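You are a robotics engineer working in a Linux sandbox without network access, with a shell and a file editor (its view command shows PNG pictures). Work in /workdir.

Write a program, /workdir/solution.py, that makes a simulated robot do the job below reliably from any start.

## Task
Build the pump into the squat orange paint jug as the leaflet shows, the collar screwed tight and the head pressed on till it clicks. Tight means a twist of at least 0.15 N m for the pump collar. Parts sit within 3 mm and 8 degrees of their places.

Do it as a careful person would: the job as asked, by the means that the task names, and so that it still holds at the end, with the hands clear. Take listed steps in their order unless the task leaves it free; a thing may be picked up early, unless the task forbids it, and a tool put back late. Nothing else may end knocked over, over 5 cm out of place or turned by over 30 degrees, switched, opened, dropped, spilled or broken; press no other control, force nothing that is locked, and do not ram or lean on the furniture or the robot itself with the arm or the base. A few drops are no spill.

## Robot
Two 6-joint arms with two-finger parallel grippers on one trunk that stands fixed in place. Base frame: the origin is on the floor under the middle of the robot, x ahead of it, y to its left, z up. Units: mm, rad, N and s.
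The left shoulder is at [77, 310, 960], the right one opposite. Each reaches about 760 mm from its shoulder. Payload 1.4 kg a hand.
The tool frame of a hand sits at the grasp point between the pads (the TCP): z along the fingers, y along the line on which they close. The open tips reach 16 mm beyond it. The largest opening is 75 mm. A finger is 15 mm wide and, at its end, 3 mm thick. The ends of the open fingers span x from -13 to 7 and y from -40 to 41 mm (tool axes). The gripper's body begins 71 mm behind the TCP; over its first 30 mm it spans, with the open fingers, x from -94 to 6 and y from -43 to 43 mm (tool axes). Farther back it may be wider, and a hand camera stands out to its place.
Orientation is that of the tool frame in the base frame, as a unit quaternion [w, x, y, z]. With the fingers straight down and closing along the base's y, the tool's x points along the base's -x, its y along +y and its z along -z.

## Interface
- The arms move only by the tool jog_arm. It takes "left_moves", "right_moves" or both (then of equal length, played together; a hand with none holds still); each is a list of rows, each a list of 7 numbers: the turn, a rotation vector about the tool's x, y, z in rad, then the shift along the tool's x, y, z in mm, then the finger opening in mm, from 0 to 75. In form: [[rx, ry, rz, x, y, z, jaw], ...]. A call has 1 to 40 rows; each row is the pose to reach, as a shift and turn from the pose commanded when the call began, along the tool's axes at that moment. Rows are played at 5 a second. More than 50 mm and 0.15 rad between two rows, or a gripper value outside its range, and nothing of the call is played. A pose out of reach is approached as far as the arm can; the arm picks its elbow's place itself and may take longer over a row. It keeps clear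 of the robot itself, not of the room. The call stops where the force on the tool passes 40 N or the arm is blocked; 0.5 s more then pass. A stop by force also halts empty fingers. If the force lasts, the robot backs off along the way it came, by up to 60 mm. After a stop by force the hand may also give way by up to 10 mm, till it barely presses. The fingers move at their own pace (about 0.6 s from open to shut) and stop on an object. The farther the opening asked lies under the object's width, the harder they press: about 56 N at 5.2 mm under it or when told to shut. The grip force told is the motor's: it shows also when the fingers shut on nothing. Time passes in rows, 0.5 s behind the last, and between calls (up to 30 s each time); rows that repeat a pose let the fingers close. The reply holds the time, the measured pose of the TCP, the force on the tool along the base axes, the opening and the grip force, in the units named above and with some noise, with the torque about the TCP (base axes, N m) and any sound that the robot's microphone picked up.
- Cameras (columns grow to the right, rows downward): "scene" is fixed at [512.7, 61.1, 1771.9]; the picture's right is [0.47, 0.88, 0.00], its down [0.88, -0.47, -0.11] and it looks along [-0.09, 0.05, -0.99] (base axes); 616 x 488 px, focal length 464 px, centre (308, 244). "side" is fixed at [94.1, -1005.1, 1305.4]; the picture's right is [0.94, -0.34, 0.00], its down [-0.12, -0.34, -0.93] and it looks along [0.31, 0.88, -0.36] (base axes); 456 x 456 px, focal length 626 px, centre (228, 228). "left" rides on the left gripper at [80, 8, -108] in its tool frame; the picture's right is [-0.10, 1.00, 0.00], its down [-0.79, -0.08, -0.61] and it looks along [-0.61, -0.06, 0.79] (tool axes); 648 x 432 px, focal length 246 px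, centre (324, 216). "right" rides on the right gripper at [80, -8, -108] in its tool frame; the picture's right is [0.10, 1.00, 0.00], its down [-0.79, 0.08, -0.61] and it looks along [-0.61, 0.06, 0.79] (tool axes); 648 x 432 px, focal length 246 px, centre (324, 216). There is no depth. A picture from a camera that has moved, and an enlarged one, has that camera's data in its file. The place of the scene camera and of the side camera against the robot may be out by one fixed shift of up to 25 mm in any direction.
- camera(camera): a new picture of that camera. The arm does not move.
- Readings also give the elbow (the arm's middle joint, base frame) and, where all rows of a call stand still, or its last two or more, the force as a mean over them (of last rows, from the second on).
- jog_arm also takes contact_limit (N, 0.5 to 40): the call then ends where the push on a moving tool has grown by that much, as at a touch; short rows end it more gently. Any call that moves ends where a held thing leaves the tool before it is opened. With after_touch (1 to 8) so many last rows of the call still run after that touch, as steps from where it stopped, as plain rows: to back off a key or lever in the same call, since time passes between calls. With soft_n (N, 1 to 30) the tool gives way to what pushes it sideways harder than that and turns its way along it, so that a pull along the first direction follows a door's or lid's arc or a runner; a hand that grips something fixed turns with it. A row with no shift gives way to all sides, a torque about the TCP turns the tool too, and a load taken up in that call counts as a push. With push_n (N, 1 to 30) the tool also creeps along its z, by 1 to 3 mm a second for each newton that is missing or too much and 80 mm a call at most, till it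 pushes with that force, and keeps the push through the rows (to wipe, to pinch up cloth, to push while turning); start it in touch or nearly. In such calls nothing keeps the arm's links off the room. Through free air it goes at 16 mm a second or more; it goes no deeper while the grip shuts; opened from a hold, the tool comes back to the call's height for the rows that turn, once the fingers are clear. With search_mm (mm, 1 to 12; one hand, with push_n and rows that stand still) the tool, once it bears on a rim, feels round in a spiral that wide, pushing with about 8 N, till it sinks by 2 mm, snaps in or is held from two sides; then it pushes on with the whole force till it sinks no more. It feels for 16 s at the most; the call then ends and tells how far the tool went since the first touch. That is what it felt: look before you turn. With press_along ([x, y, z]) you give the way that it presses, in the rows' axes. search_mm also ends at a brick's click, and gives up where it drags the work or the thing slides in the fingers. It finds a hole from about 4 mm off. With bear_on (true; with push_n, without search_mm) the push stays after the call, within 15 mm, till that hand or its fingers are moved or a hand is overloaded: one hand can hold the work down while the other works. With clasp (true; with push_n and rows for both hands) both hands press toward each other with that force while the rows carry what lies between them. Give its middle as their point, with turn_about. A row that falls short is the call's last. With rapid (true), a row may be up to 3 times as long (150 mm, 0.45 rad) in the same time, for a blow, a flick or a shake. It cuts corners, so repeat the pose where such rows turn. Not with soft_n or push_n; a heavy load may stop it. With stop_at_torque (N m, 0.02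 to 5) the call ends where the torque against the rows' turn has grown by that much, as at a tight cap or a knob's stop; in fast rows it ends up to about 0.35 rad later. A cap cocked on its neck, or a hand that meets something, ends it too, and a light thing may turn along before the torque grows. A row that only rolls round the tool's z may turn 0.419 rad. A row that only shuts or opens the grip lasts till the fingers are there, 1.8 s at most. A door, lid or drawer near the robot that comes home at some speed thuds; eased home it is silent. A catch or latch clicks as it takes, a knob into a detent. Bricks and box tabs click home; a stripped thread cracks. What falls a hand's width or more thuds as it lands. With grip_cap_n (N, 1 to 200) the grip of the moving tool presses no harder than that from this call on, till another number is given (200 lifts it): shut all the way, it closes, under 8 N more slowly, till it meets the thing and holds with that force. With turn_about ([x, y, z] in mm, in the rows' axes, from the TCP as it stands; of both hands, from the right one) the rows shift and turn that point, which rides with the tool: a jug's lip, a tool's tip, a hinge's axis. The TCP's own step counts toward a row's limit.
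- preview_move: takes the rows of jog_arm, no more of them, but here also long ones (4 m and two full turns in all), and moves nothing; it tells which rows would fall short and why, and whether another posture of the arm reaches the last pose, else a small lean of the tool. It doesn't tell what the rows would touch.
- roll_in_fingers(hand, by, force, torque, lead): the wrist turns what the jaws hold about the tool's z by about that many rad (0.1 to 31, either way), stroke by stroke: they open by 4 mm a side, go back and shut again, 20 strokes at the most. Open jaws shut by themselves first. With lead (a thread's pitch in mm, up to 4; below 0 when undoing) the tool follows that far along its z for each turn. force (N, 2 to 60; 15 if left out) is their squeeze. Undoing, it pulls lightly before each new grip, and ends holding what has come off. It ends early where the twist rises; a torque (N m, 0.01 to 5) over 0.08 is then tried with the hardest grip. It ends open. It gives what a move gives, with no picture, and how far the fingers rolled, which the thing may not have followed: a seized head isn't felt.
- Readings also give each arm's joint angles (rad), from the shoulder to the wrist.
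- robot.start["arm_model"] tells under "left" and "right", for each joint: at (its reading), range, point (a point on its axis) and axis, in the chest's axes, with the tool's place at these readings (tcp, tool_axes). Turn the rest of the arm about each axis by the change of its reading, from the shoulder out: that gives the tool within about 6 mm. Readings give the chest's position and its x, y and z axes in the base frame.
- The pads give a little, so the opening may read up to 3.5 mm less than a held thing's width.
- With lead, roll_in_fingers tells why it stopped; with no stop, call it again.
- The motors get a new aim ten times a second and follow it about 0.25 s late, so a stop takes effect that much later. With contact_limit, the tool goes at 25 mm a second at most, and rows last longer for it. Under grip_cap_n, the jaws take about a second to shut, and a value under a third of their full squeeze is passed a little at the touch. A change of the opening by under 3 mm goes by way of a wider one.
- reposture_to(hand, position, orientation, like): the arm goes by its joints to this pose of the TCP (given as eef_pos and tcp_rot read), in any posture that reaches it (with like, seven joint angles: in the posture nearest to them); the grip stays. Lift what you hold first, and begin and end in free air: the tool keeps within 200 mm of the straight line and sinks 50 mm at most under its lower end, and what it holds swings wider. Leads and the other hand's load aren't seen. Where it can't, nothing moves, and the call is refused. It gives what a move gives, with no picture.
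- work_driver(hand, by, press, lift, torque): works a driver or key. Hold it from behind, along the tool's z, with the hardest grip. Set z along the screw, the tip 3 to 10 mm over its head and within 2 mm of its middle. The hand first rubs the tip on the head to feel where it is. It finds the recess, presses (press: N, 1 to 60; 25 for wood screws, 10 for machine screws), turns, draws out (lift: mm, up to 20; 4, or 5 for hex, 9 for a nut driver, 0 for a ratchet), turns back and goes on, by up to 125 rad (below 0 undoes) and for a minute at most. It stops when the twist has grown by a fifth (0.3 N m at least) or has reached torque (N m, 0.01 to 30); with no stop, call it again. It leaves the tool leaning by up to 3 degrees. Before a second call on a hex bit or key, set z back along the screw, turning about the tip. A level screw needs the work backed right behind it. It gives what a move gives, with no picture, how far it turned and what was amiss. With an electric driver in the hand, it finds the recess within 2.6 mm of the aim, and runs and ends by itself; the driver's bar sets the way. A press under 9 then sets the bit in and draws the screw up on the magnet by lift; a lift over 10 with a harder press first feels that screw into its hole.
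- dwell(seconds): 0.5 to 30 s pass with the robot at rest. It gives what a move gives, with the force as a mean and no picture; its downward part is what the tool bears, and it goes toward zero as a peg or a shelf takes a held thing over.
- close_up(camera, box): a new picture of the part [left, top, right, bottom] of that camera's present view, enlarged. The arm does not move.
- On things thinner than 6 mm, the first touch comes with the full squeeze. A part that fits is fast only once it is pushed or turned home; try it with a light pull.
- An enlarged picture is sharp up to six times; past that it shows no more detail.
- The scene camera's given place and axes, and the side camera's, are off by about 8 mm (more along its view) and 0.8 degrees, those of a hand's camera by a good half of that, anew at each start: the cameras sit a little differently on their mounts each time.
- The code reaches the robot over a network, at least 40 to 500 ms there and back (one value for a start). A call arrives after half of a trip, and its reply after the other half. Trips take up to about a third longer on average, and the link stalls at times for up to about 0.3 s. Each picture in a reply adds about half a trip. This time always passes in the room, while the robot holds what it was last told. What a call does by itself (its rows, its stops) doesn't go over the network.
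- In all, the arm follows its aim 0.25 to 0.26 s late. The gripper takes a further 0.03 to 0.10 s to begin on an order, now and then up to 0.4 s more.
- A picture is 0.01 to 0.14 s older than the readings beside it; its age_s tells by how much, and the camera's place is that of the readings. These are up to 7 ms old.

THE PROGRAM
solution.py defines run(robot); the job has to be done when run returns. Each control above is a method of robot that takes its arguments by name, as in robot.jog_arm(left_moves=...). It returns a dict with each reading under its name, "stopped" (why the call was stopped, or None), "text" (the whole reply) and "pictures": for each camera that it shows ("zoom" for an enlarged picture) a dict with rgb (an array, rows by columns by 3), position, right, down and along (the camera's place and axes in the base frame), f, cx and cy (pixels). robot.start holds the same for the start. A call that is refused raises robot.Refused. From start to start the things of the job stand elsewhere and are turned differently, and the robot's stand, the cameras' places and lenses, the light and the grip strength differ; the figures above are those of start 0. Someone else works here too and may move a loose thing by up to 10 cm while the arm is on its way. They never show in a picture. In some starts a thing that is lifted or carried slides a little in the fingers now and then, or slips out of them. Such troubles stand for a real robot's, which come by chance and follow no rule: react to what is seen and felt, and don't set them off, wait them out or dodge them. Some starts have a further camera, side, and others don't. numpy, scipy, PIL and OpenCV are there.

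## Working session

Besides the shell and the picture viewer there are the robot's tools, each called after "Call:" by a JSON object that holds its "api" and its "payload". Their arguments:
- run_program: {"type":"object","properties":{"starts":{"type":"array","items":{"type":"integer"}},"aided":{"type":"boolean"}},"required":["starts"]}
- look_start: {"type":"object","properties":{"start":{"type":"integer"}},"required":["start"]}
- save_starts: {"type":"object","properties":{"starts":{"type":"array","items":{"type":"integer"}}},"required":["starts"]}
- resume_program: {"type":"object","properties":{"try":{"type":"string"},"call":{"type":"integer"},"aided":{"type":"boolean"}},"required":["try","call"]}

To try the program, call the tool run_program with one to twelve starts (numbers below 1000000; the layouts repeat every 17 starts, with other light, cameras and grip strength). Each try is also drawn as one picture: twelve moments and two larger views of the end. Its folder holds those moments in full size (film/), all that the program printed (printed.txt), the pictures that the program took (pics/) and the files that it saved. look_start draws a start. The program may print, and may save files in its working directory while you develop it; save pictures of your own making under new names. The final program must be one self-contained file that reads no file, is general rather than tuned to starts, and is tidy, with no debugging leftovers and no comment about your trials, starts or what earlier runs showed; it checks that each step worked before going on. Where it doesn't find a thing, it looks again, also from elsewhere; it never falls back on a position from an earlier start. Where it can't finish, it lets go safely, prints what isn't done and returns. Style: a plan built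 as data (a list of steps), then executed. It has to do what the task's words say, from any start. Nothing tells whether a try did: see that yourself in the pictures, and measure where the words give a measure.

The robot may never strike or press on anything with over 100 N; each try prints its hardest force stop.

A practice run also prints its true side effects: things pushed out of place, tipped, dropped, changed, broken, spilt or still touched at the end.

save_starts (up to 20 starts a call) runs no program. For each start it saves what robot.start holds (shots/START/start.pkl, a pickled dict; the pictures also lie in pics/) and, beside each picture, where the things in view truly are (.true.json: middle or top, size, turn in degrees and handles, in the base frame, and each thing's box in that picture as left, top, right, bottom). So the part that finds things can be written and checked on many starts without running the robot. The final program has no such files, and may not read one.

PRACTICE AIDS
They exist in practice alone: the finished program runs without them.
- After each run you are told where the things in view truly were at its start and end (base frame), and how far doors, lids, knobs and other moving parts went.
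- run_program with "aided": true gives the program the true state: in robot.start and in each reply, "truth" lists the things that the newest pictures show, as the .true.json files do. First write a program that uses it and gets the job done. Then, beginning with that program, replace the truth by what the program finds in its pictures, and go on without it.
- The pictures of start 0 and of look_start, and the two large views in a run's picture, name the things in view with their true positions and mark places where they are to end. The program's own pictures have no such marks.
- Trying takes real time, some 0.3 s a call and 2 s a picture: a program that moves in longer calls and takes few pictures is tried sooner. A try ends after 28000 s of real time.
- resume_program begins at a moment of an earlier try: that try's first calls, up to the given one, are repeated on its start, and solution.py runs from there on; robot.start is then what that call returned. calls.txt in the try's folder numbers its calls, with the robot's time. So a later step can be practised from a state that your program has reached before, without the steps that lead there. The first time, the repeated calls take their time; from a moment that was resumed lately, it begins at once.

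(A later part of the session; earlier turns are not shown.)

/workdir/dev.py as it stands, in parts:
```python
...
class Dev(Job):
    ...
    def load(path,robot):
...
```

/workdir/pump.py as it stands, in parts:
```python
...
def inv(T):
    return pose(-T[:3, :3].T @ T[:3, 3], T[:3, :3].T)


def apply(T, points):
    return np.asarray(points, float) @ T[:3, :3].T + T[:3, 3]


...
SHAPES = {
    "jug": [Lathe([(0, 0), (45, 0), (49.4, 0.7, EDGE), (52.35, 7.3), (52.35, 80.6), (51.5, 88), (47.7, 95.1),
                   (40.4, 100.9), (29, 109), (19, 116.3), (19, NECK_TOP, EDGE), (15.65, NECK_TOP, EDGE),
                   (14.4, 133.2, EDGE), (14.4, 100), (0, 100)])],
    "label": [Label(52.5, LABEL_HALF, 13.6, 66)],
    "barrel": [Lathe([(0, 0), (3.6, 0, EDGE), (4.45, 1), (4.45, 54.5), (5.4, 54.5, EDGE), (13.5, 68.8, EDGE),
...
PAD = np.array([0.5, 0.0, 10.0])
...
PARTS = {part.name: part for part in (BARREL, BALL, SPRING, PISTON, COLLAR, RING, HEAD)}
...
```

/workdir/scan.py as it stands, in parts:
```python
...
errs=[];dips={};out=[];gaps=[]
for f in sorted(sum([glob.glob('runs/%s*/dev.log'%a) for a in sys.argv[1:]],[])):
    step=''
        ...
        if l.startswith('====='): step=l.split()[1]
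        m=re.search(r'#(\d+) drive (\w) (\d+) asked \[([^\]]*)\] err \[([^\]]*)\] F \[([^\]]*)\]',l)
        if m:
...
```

View /workdir/v/m.png

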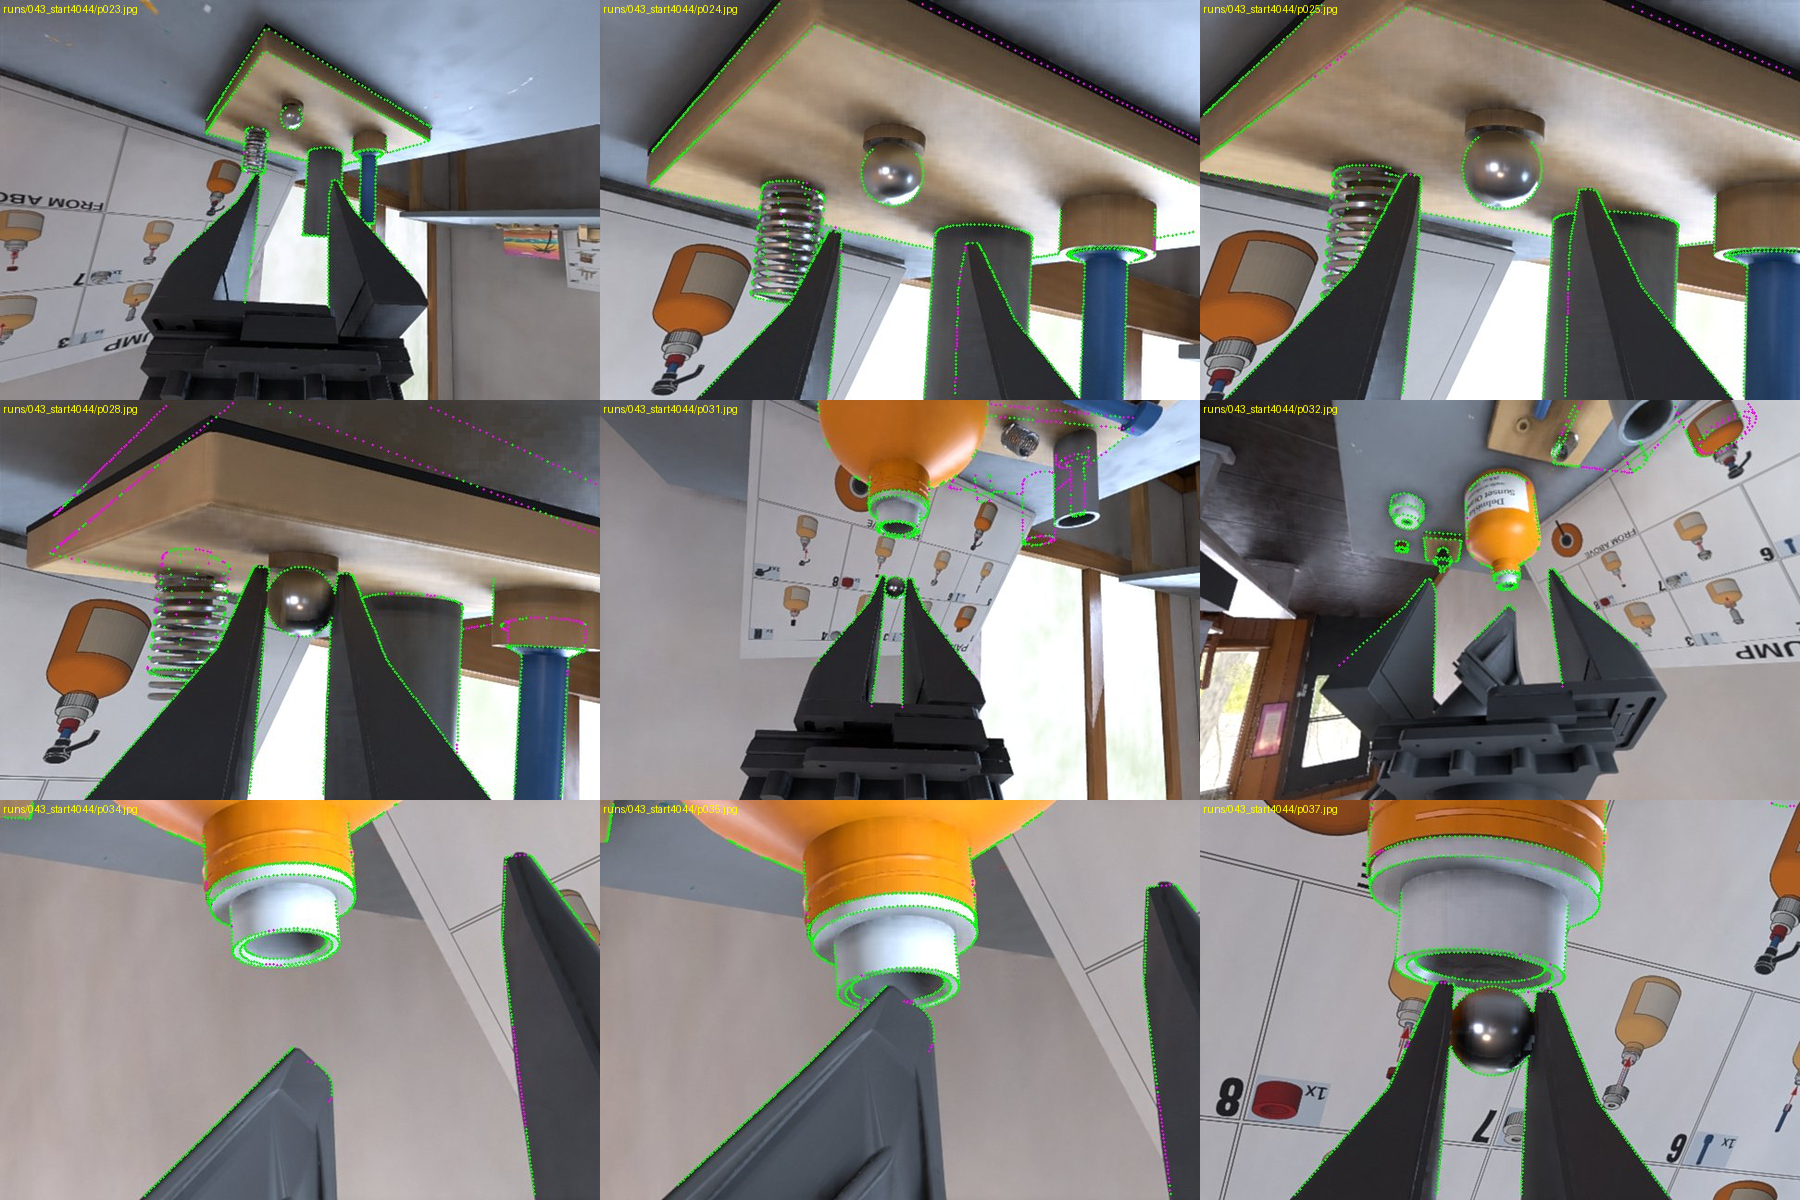

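```bash
cd /workdir; cat > grips.py <<'E'
import re,sys,glob,pickle,numpy as np
from pump import *
names=None
res={};lifts={}
order=['left reading','left hand','left','lF','lF','right reading','right hand','right','rF','rF','table']+list(SHAPES)
for f in sorted(sum([glob.glob('runs/%s*/dev.log'%a) for a in sys.argv[1:]],[])):
    L=open(f).read().splitlines(); part=None
    for i,l in enumerate(L):
        if l.startswith('GRIP'): part=l.split()[1]; lean=float(l.split()[4])
        if l.startswith('STROKE'): part=None
        if part and re.search(r'jaws \w 0 ->',l) and 'drive' in L[i+1]:
            e=np.array(re.search(r'err \[([^\]]*)\]',L[i+1]).group(1).split(),float)
            left=np.array(re.search(r'left \[([^\]]*)\]',L[i-1]).group(1).split(),float)
            if not L[i+2].startswith('p'): continue
            d=pickle.load(open(f[:-7]+L[i+2].split()[0]+'.pkl','rb'))
            hs=[apply(inv(d[k][0][order.index(part)][0]),PAD)[2]-PARTS[part].grip for k in ('copy','after')]
            res.setdefault(part,[]).append((left[2],hs[0]-left[2],hs[0],hs[1],e[2],np.linalg.norm(e),f[5:-8])); part=None
for k,v in res.items():
    a=np.array([x[:6] for x in v]); print(k,len(a))
    for j,n in enumerate(('settled z','sank on closing','grip dz','grip dz seen','lift err z','lift err')):
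        print('   %-16s'%n,np.percentile(a[:,j],[0,2,10,50,90,98,100]).round(1),v[a[:,j].argmin()][6])
E
python3 grips.py 034 037 038_start4 039 040 043
```

```text
barrel 60
   settled z        [-0.9 -0.7 -0.5  0.2  0.7  1.   1. ] 037_start4011
   sank on closing  [-1.4 -1.3 -0.9 -0.   1.   1.2  1.6] 040_start4029
   grip dz          [-1.6 -1.5 -0.9  0.   1.2  1.8  2. ] 034_start2009
   grip dz seen     [-1.8 -1.6 -0.9  0.1  1.1  1.6  2.1] 037_start4011
   lift err z       [-5.4 -5.3 -4.7 -3.4 -1.9 -1.4 -0.9] 039_start4021
   lift err         [1.5 1.7 2.6 3.7 5.  5.5 5.8] 038_start4015
ball 60
   settled z        [-0.9 -0.9 -0.4  0.3  0.9  1.2  1.3] 039_start4025
   sank on closing  [-2.6 -1.8 -1.   0.   0.7  1.5  1.8] 043_start4044
   grip dz          [-2.  -1.1 -0.8  0.2  1.1  1.4  2. ] 043_start4044
   grip dz seen     [-3.1 -2.8 -1.3 -0.3  0.7  1.2  1.6] 043_start4044
   lift err z       [-18.9  -7.6  -6.2  -2.7   0.4   1.6   1.9] 043_start4044
   lift err         [ 0.5  0.6  0.9  2.9  6.6  8.3 21.1] 039_start4022
spring 60
   settled z        [-0.9 -0.8 -0.5  0.2  0.8  1.   1.1] 040_start4031
   sank on closing  [-1.3 -1.2 -0.6  0.1  1.   1.5  1.8] 040_start4027
   grip dz          [-1.6 -1.  -0.8  0.2  1.   2.1  2.4] 039_start4020
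   grip dz seen     [-3.3 -1.9 -1.3 -0.3  0.7  1.5  1.8] 037_start4014
   lift err z       [-5.8 -5.  -3.3 -1.8  0.2  1.2  2.5] 034_start2000
   lift err         [0.1 0.5 0.7 2.  3.6 5.2 6.9] 040_start4029
piston 59
   settled z        [-1.  -0.9 -0.8  0.   0.8  0.9  0.9] 040_start4029
   sank on closing  [-1.8 -1.6 -0.9  0.1  1.4  2.5  2.7] 040_start4035
   grip dz          [-2.5 -1.4 -0.9  0.1  1.4  2.1  2.3] 040_start4035
   grip dz seen     [-2.7 -1.9 -1.5 -0.3  0.9  1.5  2.1] 040_start4035
   lift err z       [-3.5 -3.5 -2.7 -0.5  1.   2.   2.1] 040_start4034
   lift err         [0.5 0.5 0.6 1.3 2.9 3.6 4. ] 037_start4011
collar 59
   settled z        [-0.9 -0.8 -0.7  0.   0.8  0.9  1. ] 039_start4024
   sank on closing  [-0.9 -0.7 -0.2  0.1  1.   1.5  1.6] 043_start4041
   grip dz          [-1.6 -1.3 -0.6  0.3  1.1  1.7  1.8] 037_start4004
   grip dz seen     [-1.5 -1.4 -0.8  0.1  0.9  1.4  2.1] 040_start4034
   lift err z       [-2.  -1.8 -1.2  0.1  1.5  1.8  1.9] 040_start4032
   lift err         [0.2 0.3 0.5 1.2 2.2 2.5 3.1] 039_start4023
ring 59
   settled z        [-1.  -0.9 -0.6  0.1  0.7  1.   1.3] 037_start4008
   sank on closing  [-1.  -0.9 -0.6 -0.   0.8  1.2  1.8] 038_start4017
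   grip dz          [-1.  -1.  -0.7 -0.1  1.2  1.4  2.4] 034_start2006
   grip dz seen     [-1.1 -0.9 -0.8 -0.3  0.8  1.6  2. ] 038_start4017
   lift err z       [-1.3 -1.  -0.7  0.8  2.   2.7  2.9] 039_start4022
   lift err         [0.4 0.5 0.7 1.3 2.5 4.  4.5] 037_start4012
head 59
   settled z        [-0.9 -0.9 -0.5  0.4  0.8  1.1  1.1] 040_start4028
   sank on closing  [-1.4 -0.7 -0.3  0.1  0.5  1.2  1.6] 038_start4015
   grip dz          [-1.3 -1.2 -0.4  0.4  1.1  1.4  1.6] 038_start4015
   grip dz seen     [-1.5 -1.3 -0.9 -0.1  0.7  1.4  1.8] 037_start4006
   lift err z       [-4.7 -4.6 -3.5 -1.3  0.5  1.5  1.8] 034_start2009
   lift err         [0.2 0.3 0.9 1.7 4.1 4.8 5.4] 037_start4009
```

```bash
cd /workdir; ls; ls src; wc -l src/*.py; cat build.py; cat stub.py; cat dev2.py
```

```text
__pycache__
build.py
calib.py
cams.pkl
core.py
dev.py
dev2.py
dry.py
dv.py
ed.py
ends.py
exp_parts.py
grips.py
kerr_2.pkl
kin.py
mont.py
p.pkl
p2.pkl
pf.pkl
pics
pump.py
pump_031.py
pump_032.py
pump_034.py
pump_036.py
pump_043.py
refit.py
replay.py
runs
scan.py
shapes0.py
shots
slides.py
solution.py
src
src_old1
src_old2
src_old3
src_old4
start0
stub.py
summ.py
t1.py
t10.py
t11.py
t12.py
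t13.py
t14.py
t15.py
t16.py
t17.py
t18.py
t19.py
t2.py
t20.py
t21.py
t22.py
t23.py
t24.py
t25.py
t26.py
t27.py
t28.py
t29.py
t3.py
t30.py
t31.py
t32.py
t33.py
t34.py
t35.py
t4.py
t5.py
t6.py
t7.py
t8.py
t9.py
v
a_geom.py
b_parts.py
c_sight.py
d_arm.py
e_shop.py
f_find.py
g_job.py
   304 src/a_geom.py
    86 src/b_parts.py
   294 src/c_sight.py
   230 src/d_arm.py
   337 src/e_shop.py
   193 src/f_find.py
   603 src/g_job.py
  2047 total
import glob
open('/workdir/pump.py','w').write('\n\n'.join(open(f).read() for f in sorted(glob.glob('/workdir/src/*.py'))))
import sys; sys.path.insert(0,'/workdir')
from dev import *
def run(robot):
    J=Dev(robot); go(J)
from dev import *
class Faulty(Dev):
    faults={}
    def due(s,kind,name):
        if name in s.faults.get(kind,()):
            s.faults[kind].remove(name); say('INJECT',kind,name,'call',s.robot.n); return True
    def choose_spin(s,part,arm):
        if s.due('back',part.name): return None
        if s.due('jug',part.name): s.jug.T=pose((35,45,0))@s.jug.T
        return super().choose_spin(part,arm)
    def choose_grip(s,part):
        if s.due('shift',part.name):
            b=s.base_of(s.things[part.name]); b.T=pose((-45,30,0))@b.T@upright(0,0,0,.2)
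        return super().choose_grip(part)
    def drop(s,arm):
        w=arm.width; s.robot.jog_arm(**{arm.side+'_moves':[[0,0,0,0,0,0,w+9]]*3}); s.jaws(arm,0)
    def slide(s,arm,goal,*a):
        if arm.held and goal[2,3]>arm.tool.point()[2]+30 and s.due('low',arm.held.name):
            super().slide(arm,raised(arm.tool.world(),18)); s.drop(arm)
        super().slide(arm,goal,*a)
    def offer(s,part):
        if part.name in s.faults.get('lifted',()):
            arm=s.pick(part); s.due('lifted',part.name); s.drop(arm)
        return super().offer(part)
    def line_up(s,part,arm,gate,spin):
        super().line_up(part,arm,gate,spin)
        if gate is part.gates[0] and s.due('over',part.name): s.drop(arm)
def start_no(): return int(os.getcwd().split('start')[-1])
class Deep(Dev):
    def lower(s,part,arm,spin):
        if part is BALL:
            for _ in range(3):
                d=s.height_in_jug(arm.held)-144
                if d>1.2: s.dip(arm,d)
        super().lower(part,arm,spin)
```

```bash
cd /workdir; cat src/g_job.py
```

```text
# ---------------------------------------------------------------- the job

@dataclass
class Gate:
    """A narrow place on a part's way in (mm)."""

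    name: str           # the thing that the part meets,
    mouth: float        # at this height of that thing
    own: float          # and this height of its own
    within: float       # how well it has to be centred


@dataclass
class Part:
    """How a part is handled (mm, N). Heights are those above its own foot, or of its foot in the jug."""

    name: str
    width: float        # across the grip
    height: float
    grip: float         # height of the pads
    squeeze: float
    gates: tuple
    release: float      # height in the jug at which it is let go
    seat: float         # height at which it rests,
    slack: float        # give or take; None where it is out of sight


BARREL = Part("barrel", 26.4, 137.2, 136, 30,
              (Gate("jug", NECK_TOP, 0, 3), Gate("jug", NECK_TOP, 52, 4), Gate("jug", NECK_TOP, 63, 1)), 14, 12.1, 1.5)
BALL = Part("ball", 14, 14, 12.5, 15, (Gate("barrel", 137.2, 0, 1.5),), 150.5, 74, None)
SPRING = Part("spring", 18.6, 33.2, 32, 15, (Gate("barrel", 137.2, 0, 1),), 130.5, 91, None)
PISTON = Part("piston", 11.8, 70.2, 62, 25, (Gate("barrel", 137.2, 0, 0.9),), 126.5, 125.2, 2.5)
COLLAR = Part("collar", 48.2, 32.1, 12.5, 40,
              (Gate("piston", 70.2, 0, 3), Gate("piston", 70.2, 27, 1), Gate("jug", NECK_TOP, 0, 0.8)), 126.5, 128, 7)
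RING = Part("ring", 22.7, 13, 10.5, 20, (Gate("piston", 70.2, 0, 0.9),), 156, 153.6, 2)
HEAD = Part("head", 32.6, 27.9, 23, 200, (Gate("piston", 70.2, 0, 0.8),), 183.3, 183.8, 2.5)
PARTS = {part.name: part for part in (BARREL, BALL, SPRING, PISTON, COLLAR, RING, HEAD)}

HOVER = 4.0
COLLAR_HOME, COLLAR_PITCH, TIGHT = 121.9, 4.0, 0.15
TRIES = 5
SPINS = np.radians(np.arange(0, 360, 10))
LEANS = np.radians(np.arange(20, 86, 5))


def grip_pose(part, spin, lean):
    """The tool's pose in the part's frame."""
    return pose(UP * part.grip, leaning(spin, lean)) @ pose(-PAD)


def spout_in_the_way(part, spins):
    return (np.abs(wrap(spins - np.pi / 2)) > np.radians(46)) & (part is HEAD)


def turned(T, centre, angle):
    """A pose turned about the upright through a point."""
    return upright(*centre, angle) @ pose(-centre) @ T


class Handler(Finder):
    """Taking parts up, carrying them to the jug and turning them there."""

    # ------------------------------------------------------------ choosing

    def rate(self, arm, tool_sets, opening, ignore):
        """A cost for each set of poses that the tool has to take: low for easy reach and much room."""
        tool_sets = np.asarray(tool_sets)
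        postures, margins = arm.solve(tool_sets)
        postures, margins = postures.reshape(len(tool_sets), -1, 6), margins.reshape(len(tool_sets), -1).min(1)
        bend = np.abs(postures[..., 4] - np.pi / 2).max(1)
        stretch = np.maximum(1.1 - postures[..., 2].min(1), 0)
        cost = np.where(margins > 0.07, 15 * np.maximum(0.2 - margins, 0) + 0.5 * bend + 12 * stretch ** 2, np.inf)
        fine = np.isfinite(cost)
        if fine.any():
            gaps = self.room(arm, postures[fine], opening, ignore).reshape(fine.sum(), -1).min(1)
            cost[fine] += np.where(gaps > 0.5, 2 * np.maximum(1 - gaps / 12, 0), np.inf)
        return cost

    def column(self, part, grip):
        """The tool's highest and lowest pose over the jug."""
        top = self.hover(part.gates[0]) + 18
        return [pose(self.jug.point(z)) @ grip for z in (top, part.release)]

    def rate_putting(self, part, arm, grips):
        return self.rate(arm, [self.column(part, grip) for grip in grips], part.width + 8,
                         [self.things[part.name]] + self.family(self.jug))

    def lift_of(self, part):
        """How far a part has to rise to be clear of what it stands in."""
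        thing = self.things[part.name]
        if self.jug in thing.chain():
            return self.column(part, np.eye(4))[0][2, 3] - thing.point()[2]
        return 100.0 if part is BARREL else 40.0

    def choose_grip(self, part):
        """The arm and its grip on the part that suit both ends of the move, even if the part tips in the fingers."""
        thing, lift = self.things[part.name], self.lift_of(part)
        best = (np.inf,)
        for arm in self.arms:
            grip_sets = [np.array([grip_pose(part, spin, lean) for spin in SPINS]) for lean in LEANS]
            putting = np.array([self.rate_putting(part, arm, grips).min() for grips in grip_sets])
            for k in np.flatnonzero(np.isfinite(putting)):
                taking = self.rate(arm, [[raised(thing.world() @ grip, z) for z in (0, lift)] for grip in grip_sets[k]],
                                   part.width + 14, self.family(self.jug if self.jug in thing.chain() else thing))
                taking[spout_in_the_way(part, SPINS)] = np.inf
                tipped = np.pad(putting, 3, constant_values=np.inf)[k:k + 7].clip(0, 7).mean()
                across = max(-arm.sign * thing.point()[1], 0)
                cost = taking.min() + (putting[k] + tipped) / 2 + 2 * abs(LEANS[k] - 0.75) + across / 200
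                if cost < best[0]:
                    best = (cost, arm, grip_sets[k][taking.argmin()])
        if not np.isfinite(best[0]):
            raise Trouble("no hand can take the %s to the jug" % part.name)
        return best[1:]

    def choose_spin(self, part, arm):
        """The turn with which the held part is best put in, or None if it cannot be held upright over the jug."""
        spins = SPINS + yaw_of(self.label.world()) * (part is HEAD)
        costs = self.rate_putting(part, arm, [upright(0, 0, 0, spin) @ inv(arm.held.T) for spin in spins])
        costs += 0.7 * np.abs(wrap(SPINS)) * (part is HEAD)
        return spins[costs.argmin()] if np.isfinite(costs.min()) else None

    def choose_stroke(self, part, angle):
        """The arm and grip that can turn a part on the jug by the most of an angle, and how far that is."""
        thing, step = self.things[part.name], np.radians(5)
        spins = np.arange(72) * step * np.sign(angle)
        steps = min(int(abs(angle) / step) + 1, 36)
        best = (np.inf,)
        for arm in self.arms:
            for lean in np.radians(np.arange(35, 70, 5)):
                grips = np.array([grip_pose(part, spin, lean) for spin in spins])
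                costs = self.rate(arm, [[thing.world() @ grip] for grip in grips], 75, self.family(self.jug))
                worst = np.maximum.accumulate([np.roll(costs, -k) for k in range(steps + 1)])
                worst[worst > 1.7] = np.inf
                worst[:, spout_in_the_way(part, spins)] = np.inf
                worst += 3 * step * (steps - np.arange(steps + 1))[:, None] + abs(lean - 0.8)
                length, first = np.unravel_index(worst.argmin(), worst.shape)
                if length and worst[length, first] < best[0]:
                    best = (worst[length, first], arm, grips[first], np.clip(angle, -length * step, length * step))
        if not np.isfinite(best[0]):
            raise Trouble("no hand can turn the %s" % part.name)
        return best[1:]

    # ------------------------------------------------------------ the idle hand

    def watch(self, arm, focus, keep_off):
        """Puts the idle hand's camera where it sees the focus from across the working hand's line of sight."""
        sight = focus - (keep_off[0] @ self.other(arm).camera.T)[:3, 3]
        options = []
        for bearing in arm.bearing(focus) + np.radians(np.arange(-70, 71, 10)):
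            for distance in (220, 260, 300, 350):
                for lean in np.radians((35, 45)):
                    axes = leaning(bearing, lean)
                    eye = focus - distance * rot(UP * bearing) @ [np.cos(0.35), 0, -np.sin(0.35)]
                    across = abs(np.sin(bearing - np.arctan2(sight[1], sight[0])))
                    options.append((pose(eye - axes @ arm.camera.T[:3, 3], axes), distance / 150 - 4 * across))
        tools = np.array([T for T, _ in options])
        costs = self.rate(arm, tools[:, None], 75, ()) + [cost for _, cost in options]
        arm.jaw, fine = 75.0, np.flatnonzero(np.isfinite(costs))
        if len(fine):
            gaps = self.apart(arm, arm.solve(tools[fine])[0], self.other(arm).solve(keep_off)[0])
            costs[fine[gaps < 10]] = np.inf
        if np.isfinite(costs.min()):
            self.travel(arm, tools[costs.argmin()])
        else:
            self.park(arm)

    def make_way(self, arm, keep_off):
        """Parks the idle hand if it is near the poses that the working hand is to take."""
        postures = arm.solve(keep_off)[0]
        if self.apart(arm, np.r_[postures, np.linspace(arm.posture(), postures[0], 6)]).min() < 20:
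            self.park(self.other(arm))

    # ------------------------------------------------------------ taking hold

    def reach_for(self, part, arm, grip):
        """Brings the open fingers round a part, looking at it on the way down."""
        thing = self.things[part.name]
        clear = part.height - part.grip + 14.5
        arm.jaw = min(75.0, part.width + 30)
        self.make_way(arm, [raised(thing.world() @ grip, z) for z in (50, 0, self.lift_of(part))])
        before = thing.point()
        self.travel(arm, raised(thing.world() @ grip, clear + 30))
        self.look_round(arm, thing)
        if np.linalg.norm(thing.point() - before) > 15:
            raise Trouble("the %s has been moved" % part.name)
        arm.jaw = min(75.0, part.width + 14)
        for height, within, radius in ((clear, 2, 45), (5, 1.5, 35)):
            self.settle(arm, raised(thing.world() @ grip, height), within, 2.5)
            self.look(arm, thing.point(part.grip), max(radius, part.width), thing)
        self.settle(arm, thing.world() @ grip, 1.0, 1.0)

    def grasp(self, part, arm):
        self.jaws(arm, 0, grip_cap_n=part.squeeze)
        if abs(arm.width - part.width + 1) > 3:
            raise Trouble("the fingers closed to %.1f mm on the %s" % (arm.width, part.name))

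    def pick(self, part):
        """Returns the arm that holds the part."""
        thing = self.things[part.name]
        for arm in self.arms:
            if arm.held is thing:
                return arm
        arm, grip = self.choose_grip(part)
        lift = self.lift_of(part)
        self.reach_for(part, arm, grip)
        self.grasp(part, arm)
        self.homes.setdefault(thing, (thing.parent, thing.T))
        T = inv(arm.tool.world()) @ thing.world()
        T[:3, :3] = swing(T[:3, 2], unit(T[:3, 2] * [1, 0, 1])) @ T[:3, :3]
        T[:3, 3] += apply(inv(arm.tool.world()), thing.point(part.grip)) * [1, 0, 1] - apply(T, UP * part.grip)
        self.belief.place(thing, arm.tool, T, [1.2, 0.3, 1.2, 0.5, 1.5, 0.5], inv(T) @ pose(PAD))
        arm.held, arm.hold_width = thing, arm.width
        self.slide(arm, raised(arm.tool.world(), lift))
        self.look(arm, thing.point(part.grip - min(part.height / 3, 20)), 40, thing)
        return arm

    # ------------------------------------------------------------ putting in

    def height_in_jug(self, thing):
        return thing.point()[2] - self.jug.point()[2]

    def mouth(self, gate):
        return self.things[gate.name].point(gate.mouth)

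    def hover(self, gate):
        """The height in the jug at which a part is centred for a gate."""
        return (self.mouth(gate) - self.jug.point())[2] - gate.own + HOVER

    def over(self, arm, gate, height, spin):
        """The tool's pose that holds its part upright over a gate, with its foot at a height in the jug."""
        return upright(*self.mouth(gate)[:2], self.jug.point(height)[2], spin) @ inv(arm.held.T)

    def line_up(self, part, arm, gate, spin):
        """Puts the held part where a dip takes it into a gate's middle, looking from two sides after each move."""
        met, held = self.things[gate.name], arm.held
        for _ in range(8):
            tip = apply(held.T, UP * gate.own)
            way = arm.point_rates(arm.q, tip)[:3, 1]
            slant = way / way[2] - UP
            goal = pose(slant * (HOVER + 1)) @ self.over(arm, gate, self.hover(gate), spin)
            self.settle(arm, goal, 0.7 * gate.within, 2.0, tip)
            for viewer in (self.other(arm), arm):
                self.look(viewer, self.mouth(gate) + UP * (3 - gate.own / 3 * (part is COLLAR)), 32, held, met)
            off = held.point(gate.own) - self.mouth(gate)
            if np.linalg.norm((off - slant * (off[2] + 1))[:2]) < gate.within:
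                return
        raise Trouble("the %s could not be centred" % part.name)

    def offer(self, part):
        """Takes a part to the jug, with the other hand watching. Returns the arm and the part's turn."""
        arm = self.pick(part)
        watcher, spin = self.other(arm), self.choose_spin(part, arm)
        if spin is None:
            self.put_back(arm)
            raise Trouble("the %s has tipped in the fingers" % part.name)
        column = self.column(part, upright(0, 0, 0, spin) @ inv(arm.held.T))
        met, mouth = self.things[part.gates[0].name], self.mouth(part.gates[0])
        self.make_way(arm, column)
        self.travel(arm, column[0])
        self.look(arm, None, None, arm.held, self.jug)
        self.watch(watcher, mouth, column)
        self.look_round(watcher, self.jug)
        if np.linalg.norm(self.mouth(part.gates[0]) - mouth) > 15:
            raise Trouble("the jug has been moved")
        self.look(watcher, mouth + UP * min(part.height / 2 + 10, 55), max(part.height / 2 + 10, 50), arm.held, met)
        return arm, spin

    def lift_off(self, arm, gate, height):
        """Takes a part off an edge on which it has caught, and allows for what the touch has shifted."""
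        self.dip(arm, -height)
        self.unsettle(arm.held, 1.2)
        self.unsettle(self.things[gate.name], 1.5)

    def enter(self, part, arm, gate, spin):
        """Dips the held part into a gate with no push. Where it catches, it is lifted and centred anew."""
        for catches in range(5):
            self.line_up(part, arm, gate, spin)
            level = self.hover(gate) - HOVER
            for _ in range(2):
                self.dip(arm, self.height_in_jug(arm.held) - max(level - 7, part.release))
                if self.height_in_jug(arm.held) < max(level - 2.5, part.release + 3.5):
                    return
            if catches and self.height_in_jug(arm.held) < part.seat + (part.slack or 0):
                return
            self.lift_off(arm, gate, HOVER + 3)
        raise Trouble("the %s keeps catching on the %s" % (part.name, gate.name))

    def lower(self, part, arm, spin):
        """Lowers the held part to where it is let go, with no push. A place where it catches is one more gate."""
        gate, held = part.gates[-1], arm.held
        for _ in range(10):
            height = self.height_in_jug(held)
            depth = min(height - part.release, 14)
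            if depth < 3.5:
                return
            self.bear(arm, between(arm.tool.world(), self.over(arm, gate, height - depth, spin), 5), 0)
            if self.height_in_jug(held) > height - 0.45 * depth:
                if depth < 9:
                    return
                snag = replace(gate, own=self.mouth(gate)[2] - held.point()[2])
                self.lift_off(arm, snag, HOVER + 3)
                self.enter(part, arm, snag, spin)
        raise Trouble("the %s sticks on its way down" % part.name)

    def put_back(self, arm):
        """Sets what a hand holds down where it was taken from."""
        thing, watcher = arm.held, self.other(arm)
        if thing is None:
            return
        part, (parent, T) = PARTS[thing.name], self.homes[thing]
        lift = self.lift_of(part)

        def over_home(height):
            return raised(parent.world() @ T @ inv(thing.T), height)

        column = [over_home(lift), over_home(0)]
        self.make_way(arm, column)
        self.travel(arm, column[0])
        self.look(arm, None, None, thing)
        self.watch(watcher, thing.point(), column)
        self.look(watcher, None, None, thing)
        for _ in range(3):
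            for viewer in (watcher, arm):
                self.look(viewer, thing.point(), 50, thing)
            self.settle(arm, over_home(lift - 22), 0.7, 2.0, thing.T[:3, 3])
        self.dip(arm, 12)
        self.bear(arm, between(arm.tool.world(), over_home(0), 5), 0)
        self.let_go(part, arm, parent)

    def open_fingers(self, part, arm):
        """Opens the fingers round a part. Where a rim hems their tips in, they are eased and raised out of it."""
        for _ in range(3):
            self.jaws(arm, part.width + 14)
            if arm.width > arm.jaw - 4:
                return
            self.jaws(arm, part.width - 1)
            self.dip(arm, -6)
        raise Trouble("the fingers cannot open round the %s" % part.name)

    def let_go(self, part, arm, parent):
        """Opens the fingers, takes the hand up and away, and allows for what the touch has shifted."""
        thing = self.things[part.name]
        arm.held = None
        self.belief.place(thing, parent, inv(parent.world()) @ thing.world(), [1, 1, 2, 1, 1, 3 * (part is HEAD)])
        self.open_fingers(part, arm)
        self.slide(arm, raised(arm.tool.world(), part.height - part.grip + 30))
        for member in self.family(self.base_of(thing)):
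            self.unsettle(member, 0.5 if member.parent is self.table else 1.5)

    def suppose(self, part, height, doubt):
        """Takes a part to be in the jug at a height, give or take a doubt in mm."""
        thing, neck = self.things[part.name], pose(UP * (NECK_TOP - height))
        T = upright(0, 0, height, yaw_of(inv(self.jug.world()) @ thing.world()))
        self.belief.place(thing, self.jug, T, [0.6, 0.6, 0.2, 0.5, 0.5, 3 * (part is HEAD)], neck)
        self.belief.loosen(thing, doubt * np.array([0, 0, 1, 0.4, 0.4, 0]), neck)

    def seat(self, part):
        """Checks that a part which was let go has come to rest in its place."""
        thing = self.things[part.name]
        focus = thing.point(part.grip)
        viewers = sorted(self.arms, key=lambda arm: -np.linalg.norm(arm.tool.point() - focus))
        if part.slack is None:
            before = self.belief.copy()
            seen = thing.shown and self.confirm(thing, viewers[0].camera, focus, 40)
            if seen and self.height_in_jug(thing) > part.release - 6:
                raise Trouble("the %s is stuck in the barrel's mouth" % part.name)
            self.belief.restore(before)
            self.suppose(part, part.seat, 0)
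            thing.shown = False
            self.look(viewers[0], self.jug.point(NECK_TOP), 40, self.things["barrel"])
            return
        self.suppose(part, part.seat, 1 + part.slack / 2)
        counts = []
        for camera in self.viewpoints([arm.camera for arm in viewers]):
            counts.append(self.fit(self.picture(camera, thing.point(part.height - 15), 48), [thing])[thing][0])
            if len(counts) > 1 and sum(counts) > 100:
                break
        else:
            raise Lost([thing])
        if abs(self.height_in_jug(thing) - part.seat) > part.slack:
            raise Trouble("the %s rests %.1f mm off its seat" % (part.name, self.height_in_jug(thing) - part.seat))

    def turn(self, arm, thing, angle, push):
        """Turns the gripped thing about its upright while pushing it down."""
        hold = arm.tool.world()
        angles = np.r_[0, 0, angle * eased(abs(angle) / 0.06)]
        pushes = np.minimum(np.arange(1, len(angles) + 1) / 2, 1) * push
        stop = self.bear(arm, [turned(hold, thing.point(), a) for a in angles], pushes)
        if stop:
            raise Trouble("the hand was stopped while turning the %s: %s" % (thing.name, stop))

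    def ease(self, arm, opening):
        """Takes the push off a hand and opens it."""
        self.bear(arm, [arm.tool.world()] * 3, [3, 1.5, 0])
        self.jaws(arm, opening)

    def back_off(self, arm):
        """Takes a hand, with what it holds, straight up out of the work."""
        if not arm.held and arm.jaw == 0:
            self.jaws(arm, arm.width + 14)
        tools = [raised(arm.tool.world(), z) for z in range(0, 170, 10)]
        postures, margins = arm.solve(tools, arm.q)
        free = (self.room(arm, postures) > 15) | (np.roll(margins, -1) < 0) | (np.arange(len(tools)) == len(tools) - 1)
        if free.argmax():
            self.bear(arm, between(tools[0], tools[free.argmax()], 6), 0)


class Job(Handler):
    """The steps of the plan. Each may be begun again after trouble."""

    def survey(self):
        for arm in self.arms:
            self.park(arm)
        names = ("jug", "board", "collar", "ring", "block")
        self.find([self.things[name] for name in names])
        for arm in self.arms:
            self.look(arm, np.mean([self.things[name].point(40) for name in names], 0), 200, self.jug)

    def insert(self, part):
        if self.things[part.name].parent is self.jug:
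            with suppress(Trouble):
                return self.seat(part)
        arm, spin = self.offer(part)
        for gate in part.gates:
            self.enter(part, arm, gate, spin)
        self.lower(part, arm, spin)
        self.let_go(part, arm, self.jug)
        self.seat(part)

    def screw(self, part):
        """Turns the collar stroke by stroke till it is all but home."""
        collar = self.things[part.name]
        arm, grip, sweep = self.choose_stroke(part, -2.0)
        self.park(self.other(arm))
        self.reach_for(part, arm, grip)
        for _ in range(16):
            above = self.height_in_jug(collar) - COLLAR_HOME
            angle = np.clip(0.3 - above * 2 * np.pi / COLLAR_PITCH, sweep, -0.2)
            self.grasp(part, arm)
            self.turn(arm, collar, angle, 6)
            self.ease(arm, 75)
            self.suppose(part, COLLAR_HOME + above, 1.5 + 2 * (above > 6))
            self.unsettle(self.jug, 1)
            self.look(arm, collar.point(15), 45, collar)
            if self.height_in_jug(collar) < COLLAR_HOME + 0.5:
                return self.slide(arm, raised(arm.tool.world(), 45))
            way_back = angle * (1 - eased(-angle / 0.08))
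            self.drive(arm, self.postures(arm, [turned(collar.world() @ grip, collar.point(), a) for a in way_back]))
            self.look(arm, collar.point(15), 45, collar)
            self.settle(arm, collar.world() @ grip, 1.2, 2)
        raise Trouble("the collar does not run home")

    def tighten(self, part):
        """Twists the collar in short pulls while pressing the jug on the table, till the jug has to turn with it.

        A bare jug gives way at about 0.1 N m; each newton of push adds 0.014 N m to that.
        """
        collar = self.things[part.name]
        arm, grip, sweep = self.choose_stroke(part, -1.0)
        watcher = self.other(arm)
        self.park(watcher)
        yaw = self.find_label(watcher)
        self.reach_for(part, arm, grip)
        self.grasp(part, arm)
        hold, dragged = arm.tool.world(), 0.0
        shares = np.r_[np.zeros(5), np.linspace(0, 1, 8), np.ones(6)]
        pushes = np.r_[np.linspace(6, 18, 5), np.full(10, 18), np.linspace(15, 7, 4)]
        for pull in range(max(round(-sweep / 0.2), 2)):
            self.bear(arm, [turned(hold, collar.point(), -0.2 * (pull + share)) for share in shares], pushes)
            twist, before, yaw = arm.torque[2], yaw, self.find_label(watcher)
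            slip = np.degrees(wrap(before - yaw))
            dragged += slip * (slip > 5)
            if dragged and (twist > TIGHT or dragged > 14):
                break
        self.ease(arm, 75)
        self.suppose(part, COLLAR_HOME, 1)
        self.unsettle(self.jug, 1.5)
        self.look(arm, collar.point(15), 45, collar)
        self.slide(arm, raised(arm.tool.world(), 45))
        if not dragged or self.height_in_jug(collar) > COLLAR_HOME + 1:
            raise Trouble("the collar is not tight")

    def press(self, part):
        """Pushes the head on with a little more force each time till it clicks. The push eases within the same call."""
        head = self.things[part.name]
        if not self.clicked:
            arm, spin = self.offer(part)
            self.line_up(part, arm, part.gates[0], spin)
            self.dip(arm, self.height_in_jug(head) - self.hover(part.gates[0]) + HOVER + 4)
            self.heard = ""
            for push in (9, 14, 19, 24):
                start, depth = arm.tool.world(), self.height_in_jug(head) - part.release
                tools = [raised(start, -depth * share) for share in np.linspace(0, 2, 21).clip(0, 1)]
                self.bear(arm, tools, push * (1 - np.abs(np.linspace(-1, 1, 21))))
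                self.clicked = "snap" in self.heard or "click" in self.heard
                if self.clicked:
                    break
                self.unsettle(head, 1)
                self.unsettle(self.things["piston"], 1.5)
                self.look(self.other(arm), head.point(5), 45, head)
                if self.height_in_jug(head) > part.release + 9:
                    raise Trouble("the head has not found the stem")
            else:
                raise Trouble("the head has not clicked")
            self.let_go(part, arm, self.jug)
        self.seat(part)

    def aim(self, part):
        """Turns the head till its spout is over the middle of the label."""
        head = self.things[part.name]
        for within in np.radians((2, 2, 2.5, 3, 3.5, 4)):
            angle = wrap(self.find_label(self.arms[0]) - yaw_of(head.world()))
            if abs(angle) < within:
                return
            arm, grip, angle = self.choose_stroke(part, angle + np.sign(angle) * 0.025)
            self.make_way(arm, [turned(head.world() @ grip, head.point(), a) for a in (0, angle)])
            self.reach_for(part, arm, grip)
            self.grasp(part, arm)
            hold = arm.tool.world()
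            self.turn(arm, head, angle, 1)
            head.T = head.T @ upright(0, 0, 0, wrap(yaw_of(arm.tool.world()) - yaw_of(hold)))
            self.let_go(part, arm, self.jug)
            self.seat(part)
        raise Trouble("the spout does not stay over the label")

    def withdraw(self):
        for arm in self.arms:
            self.back_off(arm)
            self.park(arm)

    def retrieve(self, part):
        """Looks for a part in the jug or on its holder, and then all over the table."""
        thing = self.things[part.name]
        over_jug = np.hypot(*(thing.point() - self.jug.point())[:2]) < 8
        if over_jug and part.slack is None:
            return self.suppose(part, part.seat, 0)
        if over_jug or part.name in HOLDERS:
            for camera in self.viewpoints([arm.camera for arm in self.arms], 1):
                before = self.belief.copy()
                if over_jug:
                    self.suppose(part, part.seat + 6 * (part is HEAD), 5)
                else:
                    self.shelve(part.name)
                    self.unsettle(thing, 4)
                if self.confirm(thing, camera, thing.point(part.grip - 10), 50):
                    return
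                self.belief.restore(before)
        self.find([thing])

    def recover(self, trouble):
        """Frees the hands and finds what has gone astray."""
        self.missing += [thing for thing in getattr(trouble, "things", ()) if thing not in self.missing]
        for arm in self.arms:
            self.back_off(arm)
        for thing in list(self.missing):
            base = self.base_of(thing)
            if not thing.shown and thing.name in PARTS:
                self.retrieve(PARTS[thing.name])
            elif base.parent is self.table:
                self.find([base])
            self.missing.remove(thing)

    def attempt(self, step, *arguments):
        """Carries out a step, beginning it anew after trouble. Returns the last trouble if it cannot be done."""
        trouble = None
        for _ in range(TRIES):
            try:
                if trouble:
                    self.recover(trouble)
                step(self, *arguments)
                return None
            except (Trouble, self.robot.Refused, np.linalg.LinAlgError) as error:
                trouble = error
        return trouble


PLAN = [
    ("find the things", Job.survey),
    ("put the barrel into the jug", Job.insert, BARREL),
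    ("put the ball into the barrel", Job.insert, BALL),
    ("put the spring on the ball", Job.insert, SPRING),
    ("put the piston on the spring", Job.insert, PISTON),
    ("set the collar on the jug's neck", Job.insert, COLLAR),
    ("screw the collar down", Job.screw, COLLAR),
    ("tighten the collar", Job.tighten, COLLAR),
    ("put the dose ring on the stem", Job.insert, RING),
    ("press the head on till it clicks", Job.press, HEAD),
    ("turn the spout over the label", Job.aim, HEAD),
    ("take the hands clear", Job.withdraw),
]


def run(robot):
    job = Job(robot)
    for index, (_, step, *arguments) in enumerate(PLAN):
        trouble = job.attempt(step, *arguments)
        if trouble:
            for arm in job.arms:
                job.attempt(Job.put_back, arm)
            job.attempt(Job.withdraw)
            print("Stopped because %s. Not done: %s." % (trouble, "; ".join(title for title, *_ in PLAN[index:])))
            return
    print("The pump is built into the jug.")
```

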